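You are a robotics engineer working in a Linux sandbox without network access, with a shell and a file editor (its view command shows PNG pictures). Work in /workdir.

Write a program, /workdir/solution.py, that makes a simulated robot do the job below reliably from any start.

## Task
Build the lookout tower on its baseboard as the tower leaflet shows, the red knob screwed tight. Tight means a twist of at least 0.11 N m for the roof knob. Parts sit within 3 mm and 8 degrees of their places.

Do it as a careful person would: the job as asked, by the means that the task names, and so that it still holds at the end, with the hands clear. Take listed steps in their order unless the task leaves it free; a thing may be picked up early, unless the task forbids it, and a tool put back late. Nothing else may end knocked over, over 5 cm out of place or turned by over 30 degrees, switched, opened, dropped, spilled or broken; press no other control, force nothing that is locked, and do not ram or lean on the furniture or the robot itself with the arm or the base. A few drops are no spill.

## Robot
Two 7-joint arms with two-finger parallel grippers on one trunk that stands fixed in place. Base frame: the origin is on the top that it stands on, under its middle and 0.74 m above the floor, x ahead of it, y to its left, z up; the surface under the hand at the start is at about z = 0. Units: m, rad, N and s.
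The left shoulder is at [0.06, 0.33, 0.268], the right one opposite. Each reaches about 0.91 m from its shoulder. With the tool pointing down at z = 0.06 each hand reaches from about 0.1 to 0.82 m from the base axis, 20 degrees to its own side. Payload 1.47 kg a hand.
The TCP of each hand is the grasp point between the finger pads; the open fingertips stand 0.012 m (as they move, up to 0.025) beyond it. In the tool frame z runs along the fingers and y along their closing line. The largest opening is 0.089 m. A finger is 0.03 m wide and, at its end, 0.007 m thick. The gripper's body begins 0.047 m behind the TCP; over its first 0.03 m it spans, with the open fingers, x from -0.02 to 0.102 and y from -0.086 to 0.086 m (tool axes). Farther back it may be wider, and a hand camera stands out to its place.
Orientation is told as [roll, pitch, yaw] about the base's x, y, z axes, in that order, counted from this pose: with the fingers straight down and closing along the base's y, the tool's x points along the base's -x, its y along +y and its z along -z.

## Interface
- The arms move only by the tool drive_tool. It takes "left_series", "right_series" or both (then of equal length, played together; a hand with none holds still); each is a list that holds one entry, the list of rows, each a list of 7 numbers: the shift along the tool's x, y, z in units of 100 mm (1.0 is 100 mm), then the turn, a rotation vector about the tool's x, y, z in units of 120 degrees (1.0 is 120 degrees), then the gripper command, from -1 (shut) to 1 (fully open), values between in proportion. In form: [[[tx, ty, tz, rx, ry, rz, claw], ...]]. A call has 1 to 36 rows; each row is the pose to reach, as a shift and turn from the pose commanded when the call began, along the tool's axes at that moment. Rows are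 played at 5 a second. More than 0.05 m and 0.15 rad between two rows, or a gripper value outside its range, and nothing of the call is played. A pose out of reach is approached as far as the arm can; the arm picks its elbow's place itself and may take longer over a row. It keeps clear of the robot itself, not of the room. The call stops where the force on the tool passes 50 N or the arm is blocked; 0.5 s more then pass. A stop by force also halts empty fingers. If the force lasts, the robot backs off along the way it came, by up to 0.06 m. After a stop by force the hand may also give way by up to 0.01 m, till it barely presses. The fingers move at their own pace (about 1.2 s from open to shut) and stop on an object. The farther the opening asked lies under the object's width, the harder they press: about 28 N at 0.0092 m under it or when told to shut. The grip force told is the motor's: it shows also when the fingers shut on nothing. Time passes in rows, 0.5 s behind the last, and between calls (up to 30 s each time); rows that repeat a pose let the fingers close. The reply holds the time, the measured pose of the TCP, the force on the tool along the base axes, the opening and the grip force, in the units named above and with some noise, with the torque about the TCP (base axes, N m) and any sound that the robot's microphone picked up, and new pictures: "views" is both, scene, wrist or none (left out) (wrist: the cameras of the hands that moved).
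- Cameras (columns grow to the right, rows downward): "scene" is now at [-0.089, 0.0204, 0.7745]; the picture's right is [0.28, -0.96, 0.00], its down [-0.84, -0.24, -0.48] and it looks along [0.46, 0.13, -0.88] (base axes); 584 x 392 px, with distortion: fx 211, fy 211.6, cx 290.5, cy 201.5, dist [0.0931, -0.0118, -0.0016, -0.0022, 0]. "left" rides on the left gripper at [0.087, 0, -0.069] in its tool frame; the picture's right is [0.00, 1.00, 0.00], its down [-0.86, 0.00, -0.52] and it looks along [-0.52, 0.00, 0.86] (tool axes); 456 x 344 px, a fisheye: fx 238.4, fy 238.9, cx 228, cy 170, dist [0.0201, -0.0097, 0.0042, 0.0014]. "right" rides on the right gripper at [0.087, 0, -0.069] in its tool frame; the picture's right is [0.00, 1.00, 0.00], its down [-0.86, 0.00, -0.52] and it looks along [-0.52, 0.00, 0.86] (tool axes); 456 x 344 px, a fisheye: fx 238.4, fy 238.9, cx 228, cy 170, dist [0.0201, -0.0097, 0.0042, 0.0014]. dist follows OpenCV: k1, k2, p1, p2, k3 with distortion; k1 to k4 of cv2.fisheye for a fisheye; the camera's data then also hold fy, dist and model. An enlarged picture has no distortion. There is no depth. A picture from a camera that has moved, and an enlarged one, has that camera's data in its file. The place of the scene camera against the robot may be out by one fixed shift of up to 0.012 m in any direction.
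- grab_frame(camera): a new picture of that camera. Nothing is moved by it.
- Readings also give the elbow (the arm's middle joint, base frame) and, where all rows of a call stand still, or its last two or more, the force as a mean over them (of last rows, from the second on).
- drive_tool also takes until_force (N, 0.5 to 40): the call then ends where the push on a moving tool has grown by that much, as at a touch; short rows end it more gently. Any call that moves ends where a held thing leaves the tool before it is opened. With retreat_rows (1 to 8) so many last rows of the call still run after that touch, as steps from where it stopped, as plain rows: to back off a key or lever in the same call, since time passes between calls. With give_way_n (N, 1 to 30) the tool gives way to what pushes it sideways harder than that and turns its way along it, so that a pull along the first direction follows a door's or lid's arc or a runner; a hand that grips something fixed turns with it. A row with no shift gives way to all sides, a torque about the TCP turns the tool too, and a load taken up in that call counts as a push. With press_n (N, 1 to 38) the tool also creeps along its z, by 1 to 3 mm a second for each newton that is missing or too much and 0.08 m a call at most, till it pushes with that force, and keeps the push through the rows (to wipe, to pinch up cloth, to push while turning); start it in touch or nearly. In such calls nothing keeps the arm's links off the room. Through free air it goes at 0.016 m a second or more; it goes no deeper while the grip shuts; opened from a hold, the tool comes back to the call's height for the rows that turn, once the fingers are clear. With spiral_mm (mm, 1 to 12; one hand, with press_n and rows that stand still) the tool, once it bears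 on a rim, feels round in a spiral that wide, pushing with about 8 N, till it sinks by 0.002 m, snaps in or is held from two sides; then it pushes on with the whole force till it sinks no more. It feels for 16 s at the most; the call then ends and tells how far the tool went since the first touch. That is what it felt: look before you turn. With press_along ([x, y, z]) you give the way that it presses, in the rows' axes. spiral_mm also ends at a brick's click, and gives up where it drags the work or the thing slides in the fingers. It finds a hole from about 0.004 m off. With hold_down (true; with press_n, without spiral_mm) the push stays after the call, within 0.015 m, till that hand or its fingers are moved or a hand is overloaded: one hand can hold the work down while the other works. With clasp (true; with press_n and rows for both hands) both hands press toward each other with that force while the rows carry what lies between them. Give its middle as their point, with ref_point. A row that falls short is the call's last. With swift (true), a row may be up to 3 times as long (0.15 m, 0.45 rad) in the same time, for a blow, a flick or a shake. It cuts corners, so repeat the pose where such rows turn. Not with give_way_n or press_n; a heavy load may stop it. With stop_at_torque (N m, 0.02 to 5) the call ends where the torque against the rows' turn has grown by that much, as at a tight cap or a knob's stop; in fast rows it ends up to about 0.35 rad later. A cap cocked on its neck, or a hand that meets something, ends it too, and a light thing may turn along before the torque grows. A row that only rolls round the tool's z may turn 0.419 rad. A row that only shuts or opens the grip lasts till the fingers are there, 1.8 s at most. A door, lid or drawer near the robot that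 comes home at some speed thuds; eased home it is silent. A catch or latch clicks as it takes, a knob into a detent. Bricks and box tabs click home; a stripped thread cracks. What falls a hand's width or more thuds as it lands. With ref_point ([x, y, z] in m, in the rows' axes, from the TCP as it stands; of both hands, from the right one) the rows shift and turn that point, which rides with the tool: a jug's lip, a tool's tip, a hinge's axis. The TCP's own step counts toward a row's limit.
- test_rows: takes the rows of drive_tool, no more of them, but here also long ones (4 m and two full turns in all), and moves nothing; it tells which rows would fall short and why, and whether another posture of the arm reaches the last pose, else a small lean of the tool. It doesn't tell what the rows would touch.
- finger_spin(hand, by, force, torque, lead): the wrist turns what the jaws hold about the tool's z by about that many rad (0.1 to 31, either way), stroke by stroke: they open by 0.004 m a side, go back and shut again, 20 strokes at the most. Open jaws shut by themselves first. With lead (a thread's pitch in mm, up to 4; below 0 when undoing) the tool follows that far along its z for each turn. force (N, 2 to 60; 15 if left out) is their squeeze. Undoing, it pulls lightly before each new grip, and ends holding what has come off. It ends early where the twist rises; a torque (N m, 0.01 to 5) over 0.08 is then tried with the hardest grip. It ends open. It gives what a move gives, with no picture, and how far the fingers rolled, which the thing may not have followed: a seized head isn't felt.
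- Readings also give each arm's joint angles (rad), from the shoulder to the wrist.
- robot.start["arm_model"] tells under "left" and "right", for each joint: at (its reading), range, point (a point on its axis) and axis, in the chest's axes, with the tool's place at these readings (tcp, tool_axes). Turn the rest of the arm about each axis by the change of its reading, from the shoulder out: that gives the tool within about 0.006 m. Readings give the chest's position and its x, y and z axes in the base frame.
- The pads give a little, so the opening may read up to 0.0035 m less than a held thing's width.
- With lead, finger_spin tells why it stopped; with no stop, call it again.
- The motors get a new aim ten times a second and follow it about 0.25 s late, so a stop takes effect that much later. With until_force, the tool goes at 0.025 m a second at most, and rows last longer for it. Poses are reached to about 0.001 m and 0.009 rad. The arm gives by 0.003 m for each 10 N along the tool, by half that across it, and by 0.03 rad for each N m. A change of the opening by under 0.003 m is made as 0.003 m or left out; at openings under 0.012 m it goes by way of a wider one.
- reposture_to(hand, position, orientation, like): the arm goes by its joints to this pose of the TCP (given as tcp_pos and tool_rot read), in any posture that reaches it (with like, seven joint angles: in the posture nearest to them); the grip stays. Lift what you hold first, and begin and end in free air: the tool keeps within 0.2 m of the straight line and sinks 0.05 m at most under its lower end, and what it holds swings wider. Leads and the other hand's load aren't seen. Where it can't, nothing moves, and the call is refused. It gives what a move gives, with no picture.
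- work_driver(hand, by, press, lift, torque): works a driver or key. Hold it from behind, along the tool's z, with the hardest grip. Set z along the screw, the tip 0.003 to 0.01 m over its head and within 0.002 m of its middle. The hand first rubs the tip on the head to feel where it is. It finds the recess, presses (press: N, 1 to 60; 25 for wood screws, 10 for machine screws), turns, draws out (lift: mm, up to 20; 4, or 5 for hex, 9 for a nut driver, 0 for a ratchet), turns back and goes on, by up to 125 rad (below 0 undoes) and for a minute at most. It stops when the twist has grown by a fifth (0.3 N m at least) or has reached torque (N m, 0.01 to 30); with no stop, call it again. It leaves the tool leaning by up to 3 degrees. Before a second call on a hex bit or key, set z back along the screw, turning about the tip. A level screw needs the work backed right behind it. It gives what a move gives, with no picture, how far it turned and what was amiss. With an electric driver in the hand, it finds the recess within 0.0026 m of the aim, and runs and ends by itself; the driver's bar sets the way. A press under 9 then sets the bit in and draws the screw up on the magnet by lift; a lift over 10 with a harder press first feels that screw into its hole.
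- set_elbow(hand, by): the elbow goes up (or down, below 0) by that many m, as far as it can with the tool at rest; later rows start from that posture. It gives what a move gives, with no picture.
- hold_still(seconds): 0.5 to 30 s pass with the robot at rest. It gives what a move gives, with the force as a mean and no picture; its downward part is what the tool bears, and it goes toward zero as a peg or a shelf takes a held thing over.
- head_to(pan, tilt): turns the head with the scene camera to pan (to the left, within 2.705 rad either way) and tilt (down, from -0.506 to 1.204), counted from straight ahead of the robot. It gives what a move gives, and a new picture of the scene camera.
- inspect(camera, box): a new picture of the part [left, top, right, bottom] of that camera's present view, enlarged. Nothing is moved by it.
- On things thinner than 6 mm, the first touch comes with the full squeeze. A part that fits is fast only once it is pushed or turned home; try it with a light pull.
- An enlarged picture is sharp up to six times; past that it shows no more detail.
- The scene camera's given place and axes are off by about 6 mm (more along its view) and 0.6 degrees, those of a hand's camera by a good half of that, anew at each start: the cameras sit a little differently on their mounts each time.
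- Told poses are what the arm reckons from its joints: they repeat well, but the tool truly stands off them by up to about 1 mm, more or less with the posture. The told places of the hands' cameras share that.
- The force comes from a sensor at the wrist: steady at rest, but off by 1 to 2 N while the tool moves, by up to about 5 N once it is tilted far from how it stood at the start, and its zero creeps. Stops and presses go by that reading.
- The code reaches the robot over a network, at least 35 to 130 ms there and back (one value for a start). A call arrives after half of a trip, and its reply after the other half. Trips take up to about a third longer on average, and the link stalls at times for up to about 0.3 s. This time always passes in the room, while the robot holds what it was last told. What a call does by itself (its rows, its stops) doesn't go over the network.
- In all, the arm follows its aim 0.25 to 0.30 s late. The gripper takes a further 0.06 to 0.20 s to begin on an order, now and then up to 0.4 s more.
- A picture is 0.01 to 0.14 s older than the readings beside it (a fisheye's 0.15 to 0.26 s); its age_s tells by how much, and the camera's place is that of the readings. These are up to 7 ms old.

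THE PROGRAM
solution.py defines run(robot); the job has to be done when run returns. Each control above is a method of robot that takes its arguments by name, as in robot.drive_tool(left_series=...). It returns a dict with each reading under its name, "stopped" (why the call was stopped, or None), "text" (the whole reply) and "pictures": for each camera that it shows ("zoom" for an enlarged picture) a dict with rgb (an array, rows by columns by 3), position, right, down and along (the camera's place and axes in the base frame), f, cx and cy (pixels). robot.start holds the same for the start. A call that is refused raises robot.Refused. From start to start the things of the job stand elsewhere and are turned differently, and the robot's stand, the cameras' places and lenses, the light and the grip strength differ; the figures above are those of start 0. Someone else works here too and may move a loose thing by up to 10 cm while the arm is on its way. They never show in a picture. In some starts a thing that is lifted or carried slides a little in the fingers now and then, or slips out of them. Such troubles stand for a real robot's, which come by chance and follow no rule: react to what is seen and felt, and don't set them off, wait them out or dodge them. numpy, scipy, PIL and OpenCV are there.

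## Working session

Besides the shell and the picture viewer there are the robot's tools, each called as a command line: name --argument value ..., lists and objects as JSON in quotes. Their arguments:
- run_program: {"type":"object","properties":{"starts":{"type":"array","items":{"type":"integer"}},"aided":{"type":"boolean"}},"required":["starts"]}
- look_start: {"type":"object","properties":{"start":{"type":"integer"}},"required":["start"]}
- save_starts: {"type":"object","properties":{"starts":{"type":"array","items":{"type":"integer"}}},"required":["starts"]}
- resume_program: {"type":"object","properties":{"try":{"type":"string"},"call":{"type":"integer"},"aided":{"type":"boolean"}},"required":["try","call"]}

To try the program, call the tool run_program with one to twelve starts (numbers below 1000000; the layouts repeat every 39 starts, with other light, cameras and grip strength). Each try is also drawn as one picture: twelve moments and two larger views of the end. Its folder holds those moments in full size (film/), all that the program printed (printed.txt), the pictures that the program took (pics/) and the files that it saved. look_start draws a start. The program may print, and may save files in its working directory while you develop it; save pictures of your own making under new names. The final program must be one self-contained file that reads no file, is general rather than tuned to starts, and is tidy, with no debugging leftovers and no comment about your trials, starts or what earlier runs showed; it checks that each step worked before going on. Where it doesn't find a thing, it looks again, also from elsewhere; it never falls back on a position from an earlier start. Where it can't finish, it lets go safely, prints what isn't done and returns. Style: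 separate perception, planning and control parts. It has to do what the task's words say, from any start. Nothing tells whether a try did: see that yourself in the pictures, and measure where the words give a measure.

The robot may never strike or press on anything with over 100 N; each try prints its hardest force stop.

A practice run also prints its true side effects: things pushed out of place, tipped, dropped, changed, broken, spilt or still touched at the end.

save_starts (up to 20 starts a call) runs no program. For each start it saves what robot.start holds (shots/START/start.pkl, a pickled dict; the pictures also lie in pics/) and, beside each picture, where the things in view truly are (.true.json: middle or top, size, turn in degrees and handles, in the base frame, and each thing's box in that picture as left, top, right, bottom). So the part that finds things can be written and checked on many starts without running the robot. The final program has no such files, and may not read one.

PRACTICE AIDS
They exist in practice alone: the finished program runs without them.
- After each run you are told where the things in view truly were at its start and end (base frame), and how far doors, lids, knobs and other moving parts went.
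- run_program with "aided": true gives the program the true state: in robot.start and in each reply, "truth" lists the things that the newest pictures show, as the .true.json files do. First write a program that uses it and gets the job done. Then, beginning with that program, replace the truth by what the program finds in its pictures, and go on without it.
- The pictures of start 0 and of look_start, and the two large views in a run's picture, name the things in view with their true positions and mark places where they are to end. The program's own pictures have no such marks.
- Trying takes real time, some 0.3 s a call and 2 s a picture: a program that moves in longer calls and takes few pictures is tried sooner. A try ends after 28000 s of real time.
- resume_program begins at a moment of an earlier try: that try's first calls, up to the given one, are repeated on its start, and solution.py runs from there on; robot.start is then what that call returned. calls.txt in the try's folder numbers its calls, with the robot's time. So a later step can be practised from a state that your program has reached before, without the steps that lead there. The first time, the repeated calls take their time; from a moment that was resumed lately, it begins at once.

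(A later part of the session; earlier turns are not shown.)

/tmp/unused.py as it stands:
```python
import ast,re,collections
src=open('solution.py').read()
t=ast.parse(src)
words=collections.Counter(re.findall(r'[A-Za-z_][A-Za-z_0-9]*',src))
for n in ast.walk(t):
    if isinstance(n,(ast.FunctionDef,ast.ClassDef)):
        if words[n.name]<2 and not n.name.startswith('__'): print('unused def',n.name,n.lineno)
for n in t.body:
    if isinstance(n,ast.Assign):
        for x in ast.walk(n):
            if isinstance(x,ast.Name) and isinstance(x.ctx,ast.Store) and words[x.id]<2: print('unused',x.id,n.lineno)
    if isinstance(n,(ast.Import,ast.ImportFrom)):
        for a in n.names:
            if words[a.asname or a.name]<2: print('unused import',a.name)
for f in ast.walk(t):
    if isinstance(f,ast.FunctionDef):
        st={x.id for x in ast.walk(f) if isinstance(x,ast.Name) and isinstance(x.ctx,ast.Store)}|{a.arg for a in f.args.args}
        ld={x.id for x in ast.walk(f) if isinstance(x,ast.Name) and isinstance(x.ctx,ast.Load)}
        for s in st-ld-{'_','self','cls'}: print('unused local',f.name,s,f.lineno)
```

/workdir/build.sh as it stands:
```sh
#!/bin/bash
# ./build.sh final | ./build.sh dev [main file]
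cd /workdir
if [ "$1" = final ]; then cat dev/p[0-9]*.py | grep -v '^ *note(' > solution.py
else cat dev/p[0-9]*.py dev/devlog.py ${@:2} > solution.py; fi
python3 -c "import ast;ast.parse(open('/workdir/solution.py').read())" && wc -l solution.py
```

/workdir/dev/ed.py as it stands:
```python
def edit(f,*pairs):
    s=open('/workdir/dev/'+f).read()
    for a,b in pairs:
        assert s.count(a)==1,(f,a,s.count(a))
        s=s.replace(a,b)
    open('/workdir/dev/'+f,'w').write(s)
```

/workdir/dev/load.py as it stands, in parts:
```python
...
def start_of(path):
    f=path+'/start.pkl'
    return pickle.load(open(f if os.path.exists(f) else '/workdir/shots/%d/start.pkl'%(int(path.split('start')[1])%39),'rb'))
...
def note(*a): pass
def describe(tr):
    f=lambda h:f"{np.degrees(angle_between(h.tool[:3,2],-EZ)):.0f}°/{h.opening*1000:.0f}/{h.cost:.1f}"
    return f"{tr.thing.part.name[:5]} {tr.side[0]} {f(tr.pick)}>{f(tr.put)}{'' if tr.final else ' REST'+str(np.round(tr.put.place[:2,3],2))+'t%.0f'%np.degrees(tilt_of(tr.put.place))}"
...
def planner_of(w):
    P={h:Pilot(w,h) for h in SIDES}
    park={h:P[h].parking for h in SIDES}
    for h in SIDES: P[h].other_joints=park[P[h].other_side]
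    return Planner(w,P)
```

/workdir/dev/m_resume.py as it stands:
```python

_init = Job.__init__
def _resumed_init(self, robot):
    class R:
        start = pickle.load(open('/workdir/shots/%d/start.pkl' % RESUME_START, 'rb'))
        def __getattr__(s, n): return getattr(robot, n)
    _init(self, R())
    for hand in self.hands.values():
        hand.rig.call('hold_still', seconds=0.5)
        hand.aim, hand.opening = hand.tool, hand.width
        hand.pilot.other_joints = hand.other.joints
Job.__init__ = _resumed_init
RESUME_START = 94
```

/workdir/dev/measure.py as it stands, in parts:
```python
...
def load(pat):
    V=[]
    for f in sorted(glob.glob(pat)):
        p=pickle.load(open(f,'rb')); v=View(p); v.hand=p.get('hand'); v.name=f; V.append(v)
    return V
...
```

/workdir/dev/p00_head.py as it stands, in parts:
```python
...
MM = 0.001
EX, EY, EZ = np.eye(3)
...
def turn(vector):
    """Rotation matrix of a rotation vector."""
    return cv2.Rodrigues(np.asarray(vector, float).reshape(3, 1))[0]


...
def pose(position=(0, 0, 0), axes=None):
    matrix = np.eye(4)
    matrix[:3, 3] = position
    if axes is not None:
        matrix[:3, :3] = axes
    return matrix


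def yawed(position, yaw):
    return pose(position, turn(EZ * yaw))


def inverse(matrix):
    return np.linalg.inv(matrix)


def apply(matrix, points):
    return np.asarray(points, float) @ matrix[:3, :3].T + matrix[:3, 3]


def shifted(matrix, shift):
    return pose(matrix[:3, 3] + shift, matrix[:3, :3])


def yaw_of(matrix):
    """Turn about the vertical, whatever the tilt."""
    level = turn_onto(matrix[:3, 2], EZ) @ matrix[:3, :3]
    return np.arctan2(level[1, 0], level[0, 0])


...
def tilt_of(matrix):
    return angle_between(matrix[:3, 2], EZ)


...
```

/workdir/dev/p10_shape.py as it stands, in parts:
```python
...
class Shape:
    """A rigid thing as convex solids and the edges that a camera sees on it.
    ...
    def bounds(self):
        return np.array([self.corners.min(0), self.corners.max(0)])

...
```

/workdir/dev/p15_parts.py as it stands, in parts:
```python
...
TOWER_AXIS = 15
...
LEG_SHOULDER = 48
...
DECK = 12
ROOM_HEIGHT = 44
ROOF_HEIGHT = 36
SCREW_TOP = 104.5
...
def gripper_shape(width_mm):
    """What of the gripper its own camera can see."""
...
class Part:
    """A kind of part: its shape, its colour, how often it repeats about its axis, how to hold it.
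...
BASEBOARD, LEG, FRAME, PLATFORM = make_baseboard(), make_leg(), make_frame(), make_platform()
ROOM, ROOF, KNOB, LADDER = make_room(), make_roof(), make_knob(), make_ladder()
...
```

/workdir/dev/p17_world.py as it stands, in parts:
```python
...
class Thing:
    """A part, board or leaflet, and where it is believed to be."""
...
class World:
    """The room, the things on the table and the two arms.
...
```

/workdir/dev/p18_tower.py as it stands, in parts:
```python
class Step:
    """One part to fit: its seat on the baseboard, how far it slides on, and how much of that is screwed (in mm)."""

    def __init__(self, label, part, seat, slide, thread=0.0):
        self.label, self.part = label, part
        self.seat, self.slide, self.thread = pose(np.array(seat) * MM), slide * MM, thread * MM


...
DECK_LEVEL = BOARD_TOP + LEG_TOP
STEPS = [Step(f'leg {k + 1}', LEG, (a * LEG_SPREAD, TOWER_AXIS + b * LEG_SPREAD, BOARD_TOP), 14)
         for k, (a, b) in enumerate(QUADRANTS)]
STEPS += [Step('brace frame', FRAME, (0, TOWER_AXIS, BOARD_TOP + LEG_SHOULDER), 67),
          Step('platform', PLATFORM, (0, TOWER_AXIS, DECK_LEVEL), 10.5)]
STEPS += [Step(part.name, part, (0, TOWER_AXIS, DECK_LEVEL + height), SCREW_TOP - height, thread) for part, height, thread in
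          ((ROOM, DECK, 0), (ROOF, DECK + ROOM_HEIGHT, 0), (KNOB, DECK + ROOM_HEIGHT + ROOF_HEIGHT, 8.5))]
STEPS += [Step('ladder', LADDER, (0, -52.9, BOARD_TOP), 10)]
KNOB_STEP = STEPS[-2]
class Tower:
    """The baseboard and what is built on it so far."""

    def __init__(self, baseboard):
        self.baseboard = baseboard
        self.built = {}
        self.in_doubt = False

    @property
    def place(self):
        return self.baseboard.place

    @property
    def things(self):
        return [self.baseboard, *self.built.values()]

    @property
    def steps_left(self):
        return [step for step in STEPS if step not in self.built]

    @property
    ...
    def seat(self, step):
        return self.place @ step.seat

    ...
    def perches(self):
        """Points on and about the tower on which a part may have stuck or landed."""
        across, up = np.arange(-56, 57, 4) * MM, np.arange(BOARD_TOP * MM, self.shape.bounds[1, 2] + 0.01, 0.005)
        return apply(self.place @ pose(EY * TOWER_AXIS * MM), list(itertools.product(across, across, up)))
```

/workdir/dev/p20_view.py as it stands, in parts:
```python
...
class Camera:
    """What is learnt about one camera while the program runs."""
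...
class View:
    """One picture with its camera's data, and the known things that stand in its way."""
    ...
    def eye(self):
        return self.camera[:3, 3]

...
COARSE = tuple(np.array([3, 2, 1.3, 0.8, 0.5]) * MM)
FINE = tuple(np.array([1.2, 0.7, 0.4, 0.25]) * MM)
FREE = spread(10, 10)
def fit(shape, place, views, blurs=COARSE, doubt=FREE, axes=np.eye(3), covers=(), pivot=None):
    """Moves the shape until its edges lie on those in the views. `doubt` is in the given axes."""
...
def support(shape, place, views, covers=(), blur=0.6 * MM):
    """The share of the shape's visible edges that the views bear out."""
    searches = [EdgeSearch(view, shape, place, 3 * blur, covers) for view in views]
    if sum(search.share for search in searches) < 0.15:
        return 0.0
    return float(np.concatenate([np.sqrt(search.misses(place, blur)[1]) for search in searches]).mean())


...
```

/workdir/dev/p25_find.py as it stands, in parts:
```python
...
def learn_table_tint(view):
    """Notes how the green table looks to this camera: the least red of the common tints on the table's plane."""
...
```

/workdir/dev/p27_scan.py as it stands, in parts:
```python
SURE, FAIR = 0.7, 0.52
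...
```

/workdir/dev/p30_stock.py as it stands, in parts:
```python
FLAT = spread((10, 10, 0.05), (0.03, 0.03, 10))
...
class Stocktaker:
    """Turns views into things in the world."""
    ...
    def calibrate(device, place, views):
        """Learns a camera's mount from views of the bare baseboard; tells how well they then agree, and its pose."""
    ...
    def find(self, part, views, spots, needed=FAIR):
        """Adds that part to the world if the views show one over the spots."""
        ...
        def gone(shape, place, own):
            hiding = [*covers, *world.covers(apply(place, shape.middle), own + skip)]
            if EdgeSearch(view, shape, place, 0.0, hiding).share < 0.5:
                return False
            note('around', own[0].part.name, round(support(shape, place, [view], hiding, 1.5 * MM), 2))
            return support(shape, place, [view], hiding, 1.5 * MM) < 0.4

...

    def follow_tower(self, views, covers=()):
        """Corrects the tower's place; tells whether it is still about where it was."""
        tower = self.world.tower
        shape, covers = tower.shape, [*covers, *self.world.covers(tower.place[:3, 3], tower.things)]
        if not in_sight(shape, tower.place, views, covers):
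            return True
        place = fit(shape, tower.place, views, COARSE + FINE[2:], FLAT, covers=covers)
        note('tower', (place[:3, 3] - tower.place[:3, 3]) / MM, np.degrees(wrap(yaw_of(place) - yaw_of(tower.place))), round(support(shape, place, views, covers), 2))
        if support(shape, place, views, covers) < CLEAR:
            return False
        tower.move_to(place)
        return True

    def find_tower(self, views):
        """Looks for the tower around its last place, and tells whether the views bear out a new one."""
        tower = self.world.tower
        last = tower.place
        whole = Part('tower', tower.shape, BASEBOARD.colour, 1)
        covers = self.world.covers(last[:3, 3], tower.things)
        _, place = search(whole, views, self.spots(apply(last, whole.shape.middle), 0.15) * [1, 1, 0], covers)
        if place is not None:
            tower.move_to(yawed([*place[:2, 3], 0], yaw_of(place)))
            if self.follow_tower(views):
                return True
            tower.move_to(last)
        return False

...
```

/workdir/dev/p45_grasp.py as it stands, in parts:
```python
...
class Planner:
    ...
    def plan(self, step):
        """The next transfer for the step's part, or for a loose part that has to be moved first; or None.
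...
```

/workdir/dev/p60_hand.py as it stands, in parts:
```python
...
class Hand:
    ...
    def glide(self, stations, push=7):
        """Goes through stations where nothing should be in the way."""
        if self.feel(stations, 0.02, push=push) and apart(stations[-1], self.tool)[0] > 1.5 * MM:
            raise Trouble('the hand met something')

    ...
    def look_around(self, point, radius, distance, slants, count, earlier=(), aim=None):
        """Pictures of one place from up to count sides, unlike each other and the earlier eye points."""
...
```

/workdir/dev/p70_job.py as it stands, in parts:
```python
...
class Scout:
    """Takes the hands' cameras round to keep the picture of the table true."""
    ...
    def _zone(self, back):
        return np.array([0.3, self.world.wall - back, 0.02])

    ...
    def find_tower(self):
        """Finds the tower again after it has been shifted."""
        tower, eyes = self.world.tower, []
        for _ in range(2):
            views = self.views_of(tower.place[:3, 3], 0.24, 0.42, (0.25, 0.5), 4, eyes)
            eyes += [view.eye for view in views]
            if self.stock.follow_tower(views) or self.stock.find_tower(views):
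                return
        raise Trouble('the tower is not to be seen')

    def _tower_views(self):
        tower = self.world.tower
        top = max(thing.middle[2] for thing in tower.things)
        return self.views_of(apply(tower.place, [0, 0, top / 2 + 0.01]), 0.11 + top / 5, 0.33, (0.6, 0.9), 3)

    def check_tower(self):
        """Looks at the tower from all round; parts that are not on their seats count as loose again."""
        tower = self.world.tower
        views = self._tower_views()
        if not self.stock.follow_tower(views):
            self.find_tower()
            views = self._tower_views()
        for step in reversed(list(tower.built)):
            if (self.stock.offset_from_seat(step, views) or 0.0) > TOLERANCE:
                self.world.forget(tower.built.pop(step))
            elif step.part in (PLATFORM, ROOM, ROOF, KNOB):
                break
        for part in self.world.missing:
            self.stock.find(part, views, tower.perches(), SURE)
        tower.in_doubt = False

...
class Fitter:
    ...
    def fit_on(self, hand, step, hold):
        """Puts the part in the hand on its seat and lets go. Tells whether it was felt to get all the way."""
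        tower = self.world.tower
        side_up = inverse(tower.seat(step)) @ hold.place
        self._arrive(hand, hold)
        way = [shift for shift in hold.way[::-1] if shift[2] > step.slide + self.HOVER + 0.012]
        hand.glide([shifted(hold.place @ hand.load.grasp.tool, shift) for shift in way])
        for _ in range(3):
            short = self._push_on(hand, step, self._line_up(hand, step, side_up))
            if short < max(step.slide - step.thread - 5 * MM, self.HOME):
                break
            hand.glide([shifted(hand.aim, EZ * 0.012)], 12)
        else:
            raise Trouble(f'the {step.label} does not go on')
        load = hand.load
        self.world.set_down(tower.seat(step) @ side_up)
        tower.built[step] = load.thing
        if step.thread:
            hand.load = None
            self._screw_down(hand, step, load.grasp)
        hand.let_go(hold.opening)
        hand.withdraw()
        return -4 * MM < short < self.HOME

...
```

View /tmp/m.png

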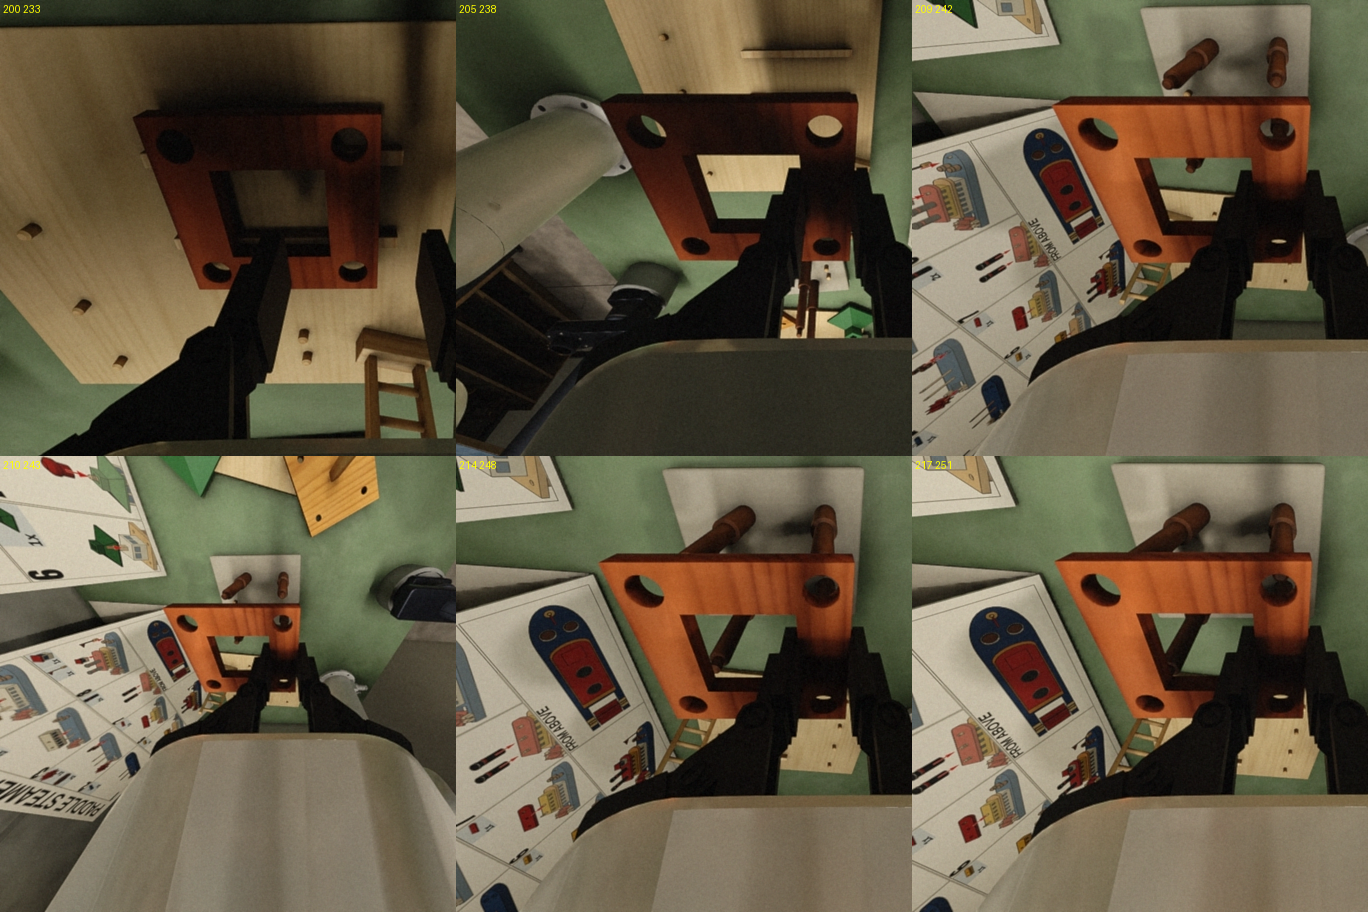

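```bash
cd /workdir && sed -n '/    def calibrate/,/^    def [a-bd-z]/p' dev/p30_stock.py | head -24; sed -n '/    def find(/,/    def [a-eg-z_]/p' dev/p30_stock.py; cat > /tmp/c.py <<'E'
import sys; sys.path.insert(0,'/workdir/dev')
from load import *
from PIL import Image
np.set_printoptions(precision=2,suppress=True)
P='/workdir/runs/039_start123/'
calls=[l.split() for l in open(P+'calls.txt')]
ins=[int(c[0]) for c in calls if c[-1]=='inspect']
fs=dict(zip(ins,sorted(glob.glob(P+'pics/*_zoom.png'))))
dev=Camera()
def view(n,w=None,dev=dev):
    j=json.load(open(fs[n][:-3]+'json')); j['rgb']=np.array(Image.open(fs[n]).convert('RGB'))
    v=View(j,dev)
    if w is None: return v
    T=v.told; lens=pose([0.087,0,-0.069],np.array([[0,1,0],[-0.857,0,-0.515],[-0.515,0,0.857]]).T)
    return View(j,dev,[(gripper_shape(w),T@inverse(lens),2*MM)])
base=pose([0.307,0.029,0],turn(EZ*np.radians(95)))
if __name__=='__main__':
    print([(n,view(n).eye.round(2).tolist()) for n in ins[8:15]])
    vs=[view(n) for n in ins[9:14]]; learn_table_tint(vs[0])
    w=World(start_of('/x/0_start123'),0.7)
    s,pl=Stocktaker(w).calibrate(dev,base,vs); print(s,pl[:3,3]/MM,np.degrees(yaw_of(pl)),dev.mount[:3,3]/MM if dev.mount.ndim==2 else dev.mount)
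    tw=Tower(Thing(BASEBOARD,yawed([*pl[:2,3],0],yaw_of(pl))))
    for st in STEPS[:4]: tw.built[st]=Thing(LEG,tw.seat(st))
    ims=[]
    for n in (209,214,217):
        v=view(n,24); f0=shifted(tw.seat(STEPS[4]),EZ*(0.072+v.told[2,3]-0.238))
        f=fit(FRAME.shape,f0,[v],COARSE+FINE); cov=[(FRAME.shape,f,1.5*MM)]
        print(n,'frame',f[:3,3]/MM,round(np.degrees(yaw_of(f)),2),round(np.degrees(tilt_of(f)),2),round(support(FRAME.shape,f,[v]),2))
        for name,d in (('flat',FLAT),('free',FREE)):
            t=fit(tw.shape,tw.place,[v],COARSE+FINE[2:],d,covers=cov)
            print('   ',name,apply(t,[0,TOWER_AXIS*MM,0.125])/MM,round(np.degrees(yaw_of(t)),2),round(np.degrees(tilt_of(t)),2),round(support(tw.shape,t,[v],cov),2))
    print('calibrated',apply(tw.place,[0,TOWER_AXIS*MM,0.125])/MM)
E
python /tmp/c.py
```

```text
    def calibrate(device, place, views):
        """Learns a camera's mount from views of the bare baseboard; tells how well they then agree, and its pose."""
        trials = []
        for offset in (0, -5, 5):
            device.mount = pose(EY * offset * MM)
            found = calibrate(device, BASEBOARD.shape, place, views)
            trials.append((support(BASEBOARD.shape, found, views), found, device.mount))
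            if trials[-1][0] > 0.8:
                break
        sureness, place, device.mount = max(trials, key=lambda trial: trial[0])
        return sureness, place

    def measure_wall(self, views):
    def find(self, part, views, spots, needed=FAIR):
        """Adds that part to the world if the views show one over the spots."""
        world = self.world
        sureness, place = self._search(part, views, spots)
        note('find', part.name, round(sureness, 2), place is not None and (place[:3, 3], np.degrees(tilt_of(place))))
        if sureness > needed:
            world.parts.append(Thing(part, place))
            self.refine(world.parts[-1], views)

    def take_stock(self, views, spots):
[(28, [0.49, -0.38, 0.37]), (32, [0.41, 0.01, 0.4]), (35, [0.16, 0.01, 0.28]), (38, [0.26, 0.27, 0.3]), (41, [0.3, -0.12, 0.28]), (44, [0.37, 0.14, 0.29]), (47, [0.45, 0.25, 0.39])]
0.876450104466995 [307.73  26.88   0.05] 94.29153911672938 [ 3.89  0.45 -2.78]
209 frame [290.54  24.08 200.64] 93.44 0.42 0.97
    flat [292.33  26.4  125.  ] 94.44 0.02 0.79
    free [291.99  27.15 125.37] 94.18 0.71 0.86
214 frame [291.07  25.25 153.55] 94.0 0.26 0.97
    flat [291.82  26.93 125.  ] 94.44 0.01 0.82
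    free [291.46  27.81 125.12] 94.22 0.71 0.9
217 frame [291.97  27.68 142.59] 94.47 0.22 0.95
    flat [292.09  27.17 125.  ] 94.35 0.01 0.83
    free [291.64  28.06 125.34] 94.18 0.71 0.91
calibrated [292.77  25.75 125.  ]
```

```bash
cd /workdir/dev && grep -n "tower\.shape\|self\.shape\.bounds\|follow_tower" p*.py | cut -c1-150; python - <<'E'
from ed import edit
edit('p18_tower.py',
('''    """One part to fit: its seat on the baseboard, how far it slides on, and how much of that is screwed (in mm)."""

    def __init__(self, label, part, seat, slide, thread=0.0):
        self.label, self.part = label, part
        self.seat, self.slide, self.thread = pose(np.array(seat) * MM), slide * MM, thread * MM
''','''    """One part to fit: its seat on the baseboard and how far it slides on, in mm.

    It can catch on a tip or a shoulder within the first `lead_in` of that way; the last `thread` of it is screwed.
    """

    def __init__(self, label, part, seat, slide, lead_in=5.0, thread=0.0):
        self.label, self.part, self.seat = label, part, pose(np.array(seat) * MM)
        self.slide, self.lead_in, self.thread = slide * MM, lead_in * MM, thread * MM
'''),
("BOARD_TOP + LEG_SHOULDER), 67),","BOARD_TOP + LEG_SHOULDER), 67, 15),"),
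('''STEPS += [Step(part.name, part, (0, TOWER_AXIS, DECK_LEVEL + height), SCREW_TOP - height, thread) for part, height, thread in
          ((ROOM, DECK, 0), (ROOF, DECK + ROOM_HEIGHT, 0), (KNOB, DECK + ROOM_HEIGHT + ROOF_HEIGHT, 8.5))]
''','''STEPS += [Step(part.name, part, (0, TOWER_AXIS, DECK_LEVEL + height), SCREW_TOP - height, lead_in, thread)
          for part, height, lead_in, thread in
          ((ROOM, DECK, 17, 0), (ROOF, DECK + ROOM_HEIGHT, 17, 0), (KNOB, DECK + ROOM_HEIGHT + ROOF_HEIGHT, 5, 8.5))]
'''),
('''    @property
    def shape(self):
        shape = Shape()
        for thing in self.things:
''','''    def shape(self, count=None):
        """The shape of the whole tower, or of its first count things."""
        shape = Shape()
        for thing in self.things[:count]:
'''),
("self.shape.bounds[1, 2]","self.shape().bounds[1, 2]"))
edit('p30_stock.py',
('''    def follow_tower(self, views, covers=()):
        """Corrects the tower's place; tells whether it is still about where it was."""
''','''    def follow_tower(self, views, covers=(), count=None):
        """Corrects the tower's place, by its first count things if given; tells whether it is still about where it was."""
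'''),
("shape, covers = tower.shape, [","shape, covers = tower.shape(count), ["),
('''    def find_tower(self, views):''','''    def follow_stump(self, views):
        """Like follow_tower, for a tower whose last parts may be off their seats."""
        return any(self.follow_tower(views, count=count) for count in range(len(self.world.tower.things), 0, -1))

    def find_tower(self, views):'''),
("Part('tower', tower.shape,","Part('tower', tower.shape(),"),
("            if self.follow_tower(views):","            if self.follow_stump(views):"))
edit('p70_job.py',
("if self.stock.follow_tower(views) or self.stock.find_tower(views):","if self.stock.follow_stump(views) or self.stock.find_tower(views):"),
('''        """Looks at the tower from all round; parts that are not on their seats count as loose again."""
''','''        """Looks at the tower from all round; parts that are not on their seats count as loose again."""
        def look_for_missing_parts():
            for part in self.world.missing:
                self.stock.find(part, views, tower.perches(), SURE)

'''),
('''        if not self.stock.follow_tower(views):
            self.find_tower()
            views = self._tower_views()
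''','''        if not self.stock.follow_stump(views):
            self.find_tower()
            views = self._tower_views()
        look_for_missing_parts()
'''),
('''tower.built.pop(step))
            elif step.part in (PLATFORM, ROOM, ROOF, KNOB):
                break
        for part in self.world.missing:
            self.stock.find(part, views, tower.perches(), SURE)
''','''tower.built.pop(step))
                look_for_missing_parts()
            elif step.part in (PLATFORM, ROOM, ROOF, KNOB):
                break
'''),
('''step.slide - step.thread - 5 * MM, self.HOME):
                break
            hand.glide([shifted(hand.aim, EZ * 0.012)], 12)''','''step.slide - step.thread - step.lead_in, self.HOME):
                break
            hand.glide([shifted(hand.aim, EZ * (step.lead_in + 7 * MM))], 12)'''))
E
cat > /tmp/d.py <<'E'
import sys; sys.path.insert(0,'/tmp')
from c import *
import load as L
L.note=print
vs=[view(n) for n in ins[9:14]]; learn_table_tint(vs[0])
w=World(start_of('/x/0_start123'),0.65); S=Stocktaker(w)
s,pl=S.calibrate(dev,base,vs)
devR=Camera(); vr=[view(n,dev=devR) for n in ins[0:5]]; learn_table_tint(vr[0]); print(S.calibrate(devR,base,vr)[0])
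pickle.dump(dict(left=dev.mount,right=devR.mount,place=pl),open('/tmp/m123.pkl','wb'))
for trio in ((233,236,239),(266,269,272)):
    tw=w.tower=Tower(Thing(BASEBOARD,yawed([*pl[:2,3],0],yaw_of(pl))))
    for st in STEPS[:5]: tw.built[st]=Thing(st.part,tw.seat(st))
    w.parts=list(tw.things)+[Thing(p,yawed(x,np.radians(a))) for p,x,a in ((PLATFORM,(.195,-.156,.009),31),(ROOM,(.41,-.294,.009),-85),(ROOF,(.4,-.18,.009),49),(LADDER,(.411,.27,.009),158),(KNOB,(.391,-.378,.009),0))]
    sc=Scout(w,{}); sc._tower_views=lambda:[view(n,50) for n in trio]
    sc.check_tower(); print([s.label for s in tw.built],[t.part.name for t in w.loose])
print(describe(planner_of(w).plan(STEPS[4])))
E
python /tmp/d.py
```

```text
p15_parts.py:107:            ends = self.shape.bounds * EZ
p18_tower.py:65:        across, up = np.arange(-56, 57, 4) * MM, np.arange(BOARD_TOP * MM, self.shape.bounds[1, 2] + 0.01, 0.005)
p30_stock.py:149:        shifted_tower = np.linalg.norm(tower.place[:2, 3] - point[:2]) < 0.3 and gone(tower.shape, tower.place, tower.things)
p30_stock.py:153:    def follow_tower(self, views, covers=()):
p30_stock.py:156:        shape, covers = tower.shape, [*covers, *self.world.covers(tower.place[:3, 3], tower.things)]
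p30_stock.py:170:        whole = Part('tower', tower.shape, BASEBOARD.colour, 1)
p30_stock.py:175:            if self.follow_tower(views):
p70_job.py:94:            if self.stock.follow_tower(views) or self.stock.find_tower(views):
p70_job.py:107:        if not self.stock.follow_tower(views):
p70_job.py:245:            if not self.stock.follow_tower([self.sight_load(hand, 0.075)], hand.load_covers):
p70_job.py:310:        offset = self.stock.offset_from_seat(step, views) if self.stock.follow_tower(views) else None
0.8930889377513146
tower [ 0.34  0.82 -0.02] -0.05549131300561664 0.53
tower [ 0.39  0.8  -0.04] -0.046286706653138734 0.66
seat brace frame [ 0.56 -0.73  2.87] 0.8 0.23
find brace frame 0.89 (array([0.29, 0.03, 0.13]), np.float64(0.5701958682830721))
seat leg 4 [ 0.2  -0.2  -0.27] 0.5 0.92
seat leg 3 [ 0.03 -0.34 -0.49] 0.3 0.91
seat leg 2 [ 0.12 -0.09 -0.02] 0.2 0.88
seat leg 1 [ 0.11  0.03 -0.  ] 0.3 0.86
['leg 1', 'leg 2', 'leg 3', 'leg 4'] ['platform', 'lookout room', 'roof', 'ladder', 'knob', 'brace frame']
tower [-0.01  0.43  0.01] -0.06498323310232335 0.49
tower [-0.02  0.46  0.01] -0.10318627902878622 0.61
seat brace frame [-1.73 -1.56  3.65] 1.6 0.28
find brace frame 0.87 (array([0.29, 0.02, 0.13]), np.float64(0.29675720879536915))
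seat leg 4 [-0.29 -1.18  0.66] 1.0 0.73
seat leg 3 [-0.7  -0.99 -0.  ] 0.6 0.8
seat leg 2 [0.19 0.23 0.55] 0.2 0.8
seat leg 1 [0.07 0.57 0.76] 0.3 0.77
['leg 1', 'leg 2', 'leg 3', 'leg 4'] ['platform', 'lookout room', 'roof', 'ladder', 'knob', 'brace frame']
brace l 0°/52/0.0>0°/52/0.0
```

```bash
cd /workdir/dev && python - <<'E'
from ed import edit
edit('p30_stock.py',
("gone(tower.shape, tower.place","gone(tower.shape(), tower.place"),
('''    def follow_stump(self, views):
        """Like follow_tower, for a tower whose last parts may be off their seats."""
        return any(self.follow_tower(views, count=count) for count in range(len(self.world.tower.things), 0, -1))

''',''),
('''        """Looks for the tower around its last place, and tells whether the views bear out a new one."""''',
 '''        """Looks for the tower around its last place, and tells whether the views bear out at least its lower parts there."""'''),
("            if self.follow_stump(views):","            if any(self.follow_tower(views, count=count) for count in range(len(tower.things), 0, -1)):"))
edit('p70_job.py',
("if self.stock.follow_stump(views) or self.stock.find_tower(views):","if self.stock.follow_tower(views) or self.stock.find_tower(views):"),
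("if not self.stock.follow_stump(views):","if not self.stock.follow_tower(views):"))
E
grep -n "tower\.shape" p*.py | cut -c1-60; sed -n 116,135p p27_scan.py; cat > /tmp/d.py <<'E'
import sys; sys.path.insert(0,'/tmp')
from c import *
import load as L
m=pickle.load(open('/tmp/m123.pkl','rb')); pl=m['place']
learn_table_tint(view(ins[9])); dev.mount=m['left']
w=World(start_of('/x/0_start123'),0.65)
later=[n for n in ins if n>232]
for k,(dx,dy,da) in enumerate(((0,0,0),(0,0,0),(0,0,0),(0.02,0,0),(0,0.03,0),(0.06,-0.05,0.3))):
    ns=later[11*k:11*k+11]
    tw=w.tower=Tower(Thing(BASEBOARD,yawed([*(pl[:2,3]+[dx,dy]),0],yaw_of(pl)+da)))
    for st in STEPS[:5]: tw.built[st]=Thing(st.part,tw.seat(st))
    w.parts=list(tw.things)+[Thing(p,yawed(x,np.radians(a))) for p,x,a in ((PLATFORM,(.195,-.156,.009),31),(ROOM,(.41,-.294,.009),-85),(ROOF,(.4,-.18,.009),49),(LADDER,(.411,.27,.009),158),(KNOB,(.391,-.378,.009),0))]
    sc=Scout(w,{}); sc._tower_views=lambda:[view(n,50) for n in ns[:3]]
    sets=[ns[3:7],ns[7:11]]
    sc.views_of=lambda *a:[view(n,50) for n in sets.pop(0)]
    try: sc.check_tower()
    except Trouble as e: print(e)
    print(k,len(sets),(tw.place[:2,3]-pl[:2,3])/MM,round(np.degrees(yaw_of(tw.place)),1),[s.label for s in tw.built],[t.part.name for t in w.loose][5:])
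E
python /tmp/d.py
```

```text
p30_stock.py:149:        shifted_tower = np.linalg.norm(towe
p30_stock.py:156:        shape, covers = tower.shape(count),
p30_stock.py:170:        whole = Part('tower', tower.shape()
def search(part, views, spots, covers=(), masks=None, allowed=lambda middles: np.ones(len(middles), bool)):
    """How well the views bear out the best pose over the spots, and that pose.

    It is not looked for where the views show the masks; these are the covers unless others are given.
    """
    tolerance = max(3 * MM, 0.03 * part.shape.radius)
    doubt = spread((10, 10, 0.5), (0.2, 0.2, 10)) if part.shape.radius > 0.1 else spread(10, 15)
    scans = [Scan(view, part, tolerance, covers if masks is None else masks) for view in views]
    best = (0.0, None)
    for stances in part.stances:
        for guess in itertools.islice(guesses(part, scans, spots, stances, tolerance, allowed), 8):
            near = facing(views, part.shape, guess)
            place = fit(part.shape, guess, near, (tolerance, *COARSE[1:]), doubt, covers=covers)
            before, after = (apply(trial, part.shape.corners)[:, 2].min() for trial in (guess, place))
            if after > before - 0.013:
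                best = max(best, (belief(part, place, near, covers), place), key=lambda entry: entry[0])
        if best[0] > SURE:
            break
    return best

0 0 [-0.04 -0.44] 94.4 ['leg 1', 'leg 2', 'leg 3', 'leg 4'] ['brace frame']
1 1 [ 0.36 -0.76] 94.6 ['leg 1', 'leg 2', 'leg 3', 'leg 4'] ['brace frame']
2 0 [-0.15 -0.53] 94.4 ['leg 1', 'leg 2', 'leg 3', 'leg 4'] ['brace frame']
3 1 [ 0.51 -0.71] 94.6 ['leg 1', 'leg 2', 'leg 3', 'leg 4'] ['brace frame']
4 1 [0.4  1.28] 94.5 ['leg 1', 'leg 2', 'leg 3', 'leg 4'] ['brace frame']
5 1 [ 0.5 -0.8] 94.6 ['leg 1', 'leg 2', 'leg 3', 'leg 4'] ['brace frame']
```

```bash
cd /workdir && cp /tmp/m123.pkl dev/m123.pkl && sed 's/RESUME_START = 94/RESUME_START = 123/' dev/m_resume.py > dev/m_123.py && cat >> dev/m_123.py <<'E'
M = pickle.load(open('/workdir/dev/m123.pkl', 'rb'))
def _known(self, hand):
    wide = hand.look_around(self._zone(self.MIDDLE), 0.24, 0.4, (0.3,), 1)
    learn_table_tint(wide[0]); hand.device.mount = M[hand.side]
    return yawed([*M['place'][:2, 3], 0], yaw_of(M['place'])), wide
Scout._calibrate = _known
_wall = Stocktaker.measure_wall
def _with_tower(self, views):
    tower = self.world.tower
    for st in STEPS[:5]:
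        tower.built[st] = Thing(st.part, tower.seat(st)); self.world.parts.append(tower.built[st])
    tower.in_doubt = True
    return _wall(self, views)
Stocktaker.measure_wall = _with_tower
E
./build.sh dev dev/m_123.py
```

```text
2935 solution.py
```

save_starts --starts '[123]'

```text
shots/123: start.pkl, pics/000_scene.true.json, pics/000_right.true.json, pics/000_left.true.json
```

resume_program --try "039_start123" --call 230

```text
start 123: the program ran to its end; ended at 1199 s after 341 calls; force stops 0; side effects: none; picture: runs/041_start123/film.png
truly, at the start (base frame, m): tower baseboard middle [0.307, 0.029, 0.018], turned 95.0 degrees; tower leg middle [0.219, 0.448, 0.067], turned -93.0 degrees; tower leg middle [0.215, 0.386, 0.067], turned -93.0 degrees; tower leg middle [0.212, 0.325, 0.067], turned -93.0 degrees; tower leg middle [0.208, 0.263, 0.067], turned -93.0 degrees; brace frame middle [0.356, 0.397, 0.022], turned -93.0 degrees; tower platform middle [0.195, -0.156, 0.061], turned 31.0 degrees; lookout room middle [0.41, -0.294, 0.031], turned -85.0 degrees; tower roof middle [0.4, -0.18, 0.027], turned 49.0 degrees; toy ladder middle [0.411, 0.27, 0.077], turned 158.0 degrees; roof knob middle [0.391, -0.378, 0.021], turned 119.0 degrees; tower leaflet middle [0.592, -0.206, 0.133], turned -91.0 degrees; lookout board middle [0.279, -0.269, 0.005], turned -98.0 degrees; steamer leaflet middle [0.604, 0.285, 0.133], turned -90.0 degrees; trestle board middle [0.303, 0.35, 0.009], turned -93.0 degrees
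truly, at the end (base frame, m): tower baseboard middle [0.307, 0.029, 0.018], turned 95.0 degrees; tower leg middle [0.331, -0.005, 0.079], turned 153.0 degrees; tower leg middle [0.325, 0.067, 0.079], turned 172.0 degrees; tower leg middle [0.26, -0.011, 0.079], turned -173.0 degrees; tower leg middle [0.253, 0.06, 0.079], turned -177.0 degrees; brace frame middle [0.292, 0.028, 0.074], turned -176.0 degrees; tower platform middle [0.292, 0.028, 0.178], turned -86.0 degrees; lookout room middle [0.292, 0.028, 0.16], turned -86.0 degrees; tower roof middle [0.292, 0.028, 0.2], turned 4.0 degrees; toy ladder middle [0.36, 0.033, 0.089], turned 95.0 degrees; roof knob middle [0.292, 0.028, 0.234], turned 72.0 degrees; long notched log middle [0.372, -0.649, 0.145], turned -91.0 degrees; short rough log middle [0.172, -0.65, 0.137], turned -92.0 degrees; long rough log middle [0.218, -0.67, 0.137], turned -91.0 degrees; shortest rough log middle [0.125, -0.64, 0.137], turned -90.0 degrees; long notched log middle [0.407, -0.65, 0.145], turned -91.0 degrees
The knob took a twist of 0.17 N m.
The tower is built.
calls 341 pics 83 cpu 150
```

```bash
cd /workdir && ./build.sh final && python /tmp/unused.py; awk 'length>130' solution.py | wc -l; grep -c "note(\|describe\|open(\|pickle\|truth" solution.py; cp solution.py dev/solution_042.py
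```

```text
2829 solution.py
unused def run 2822
unused local _opening grasp 1908
0
0
```

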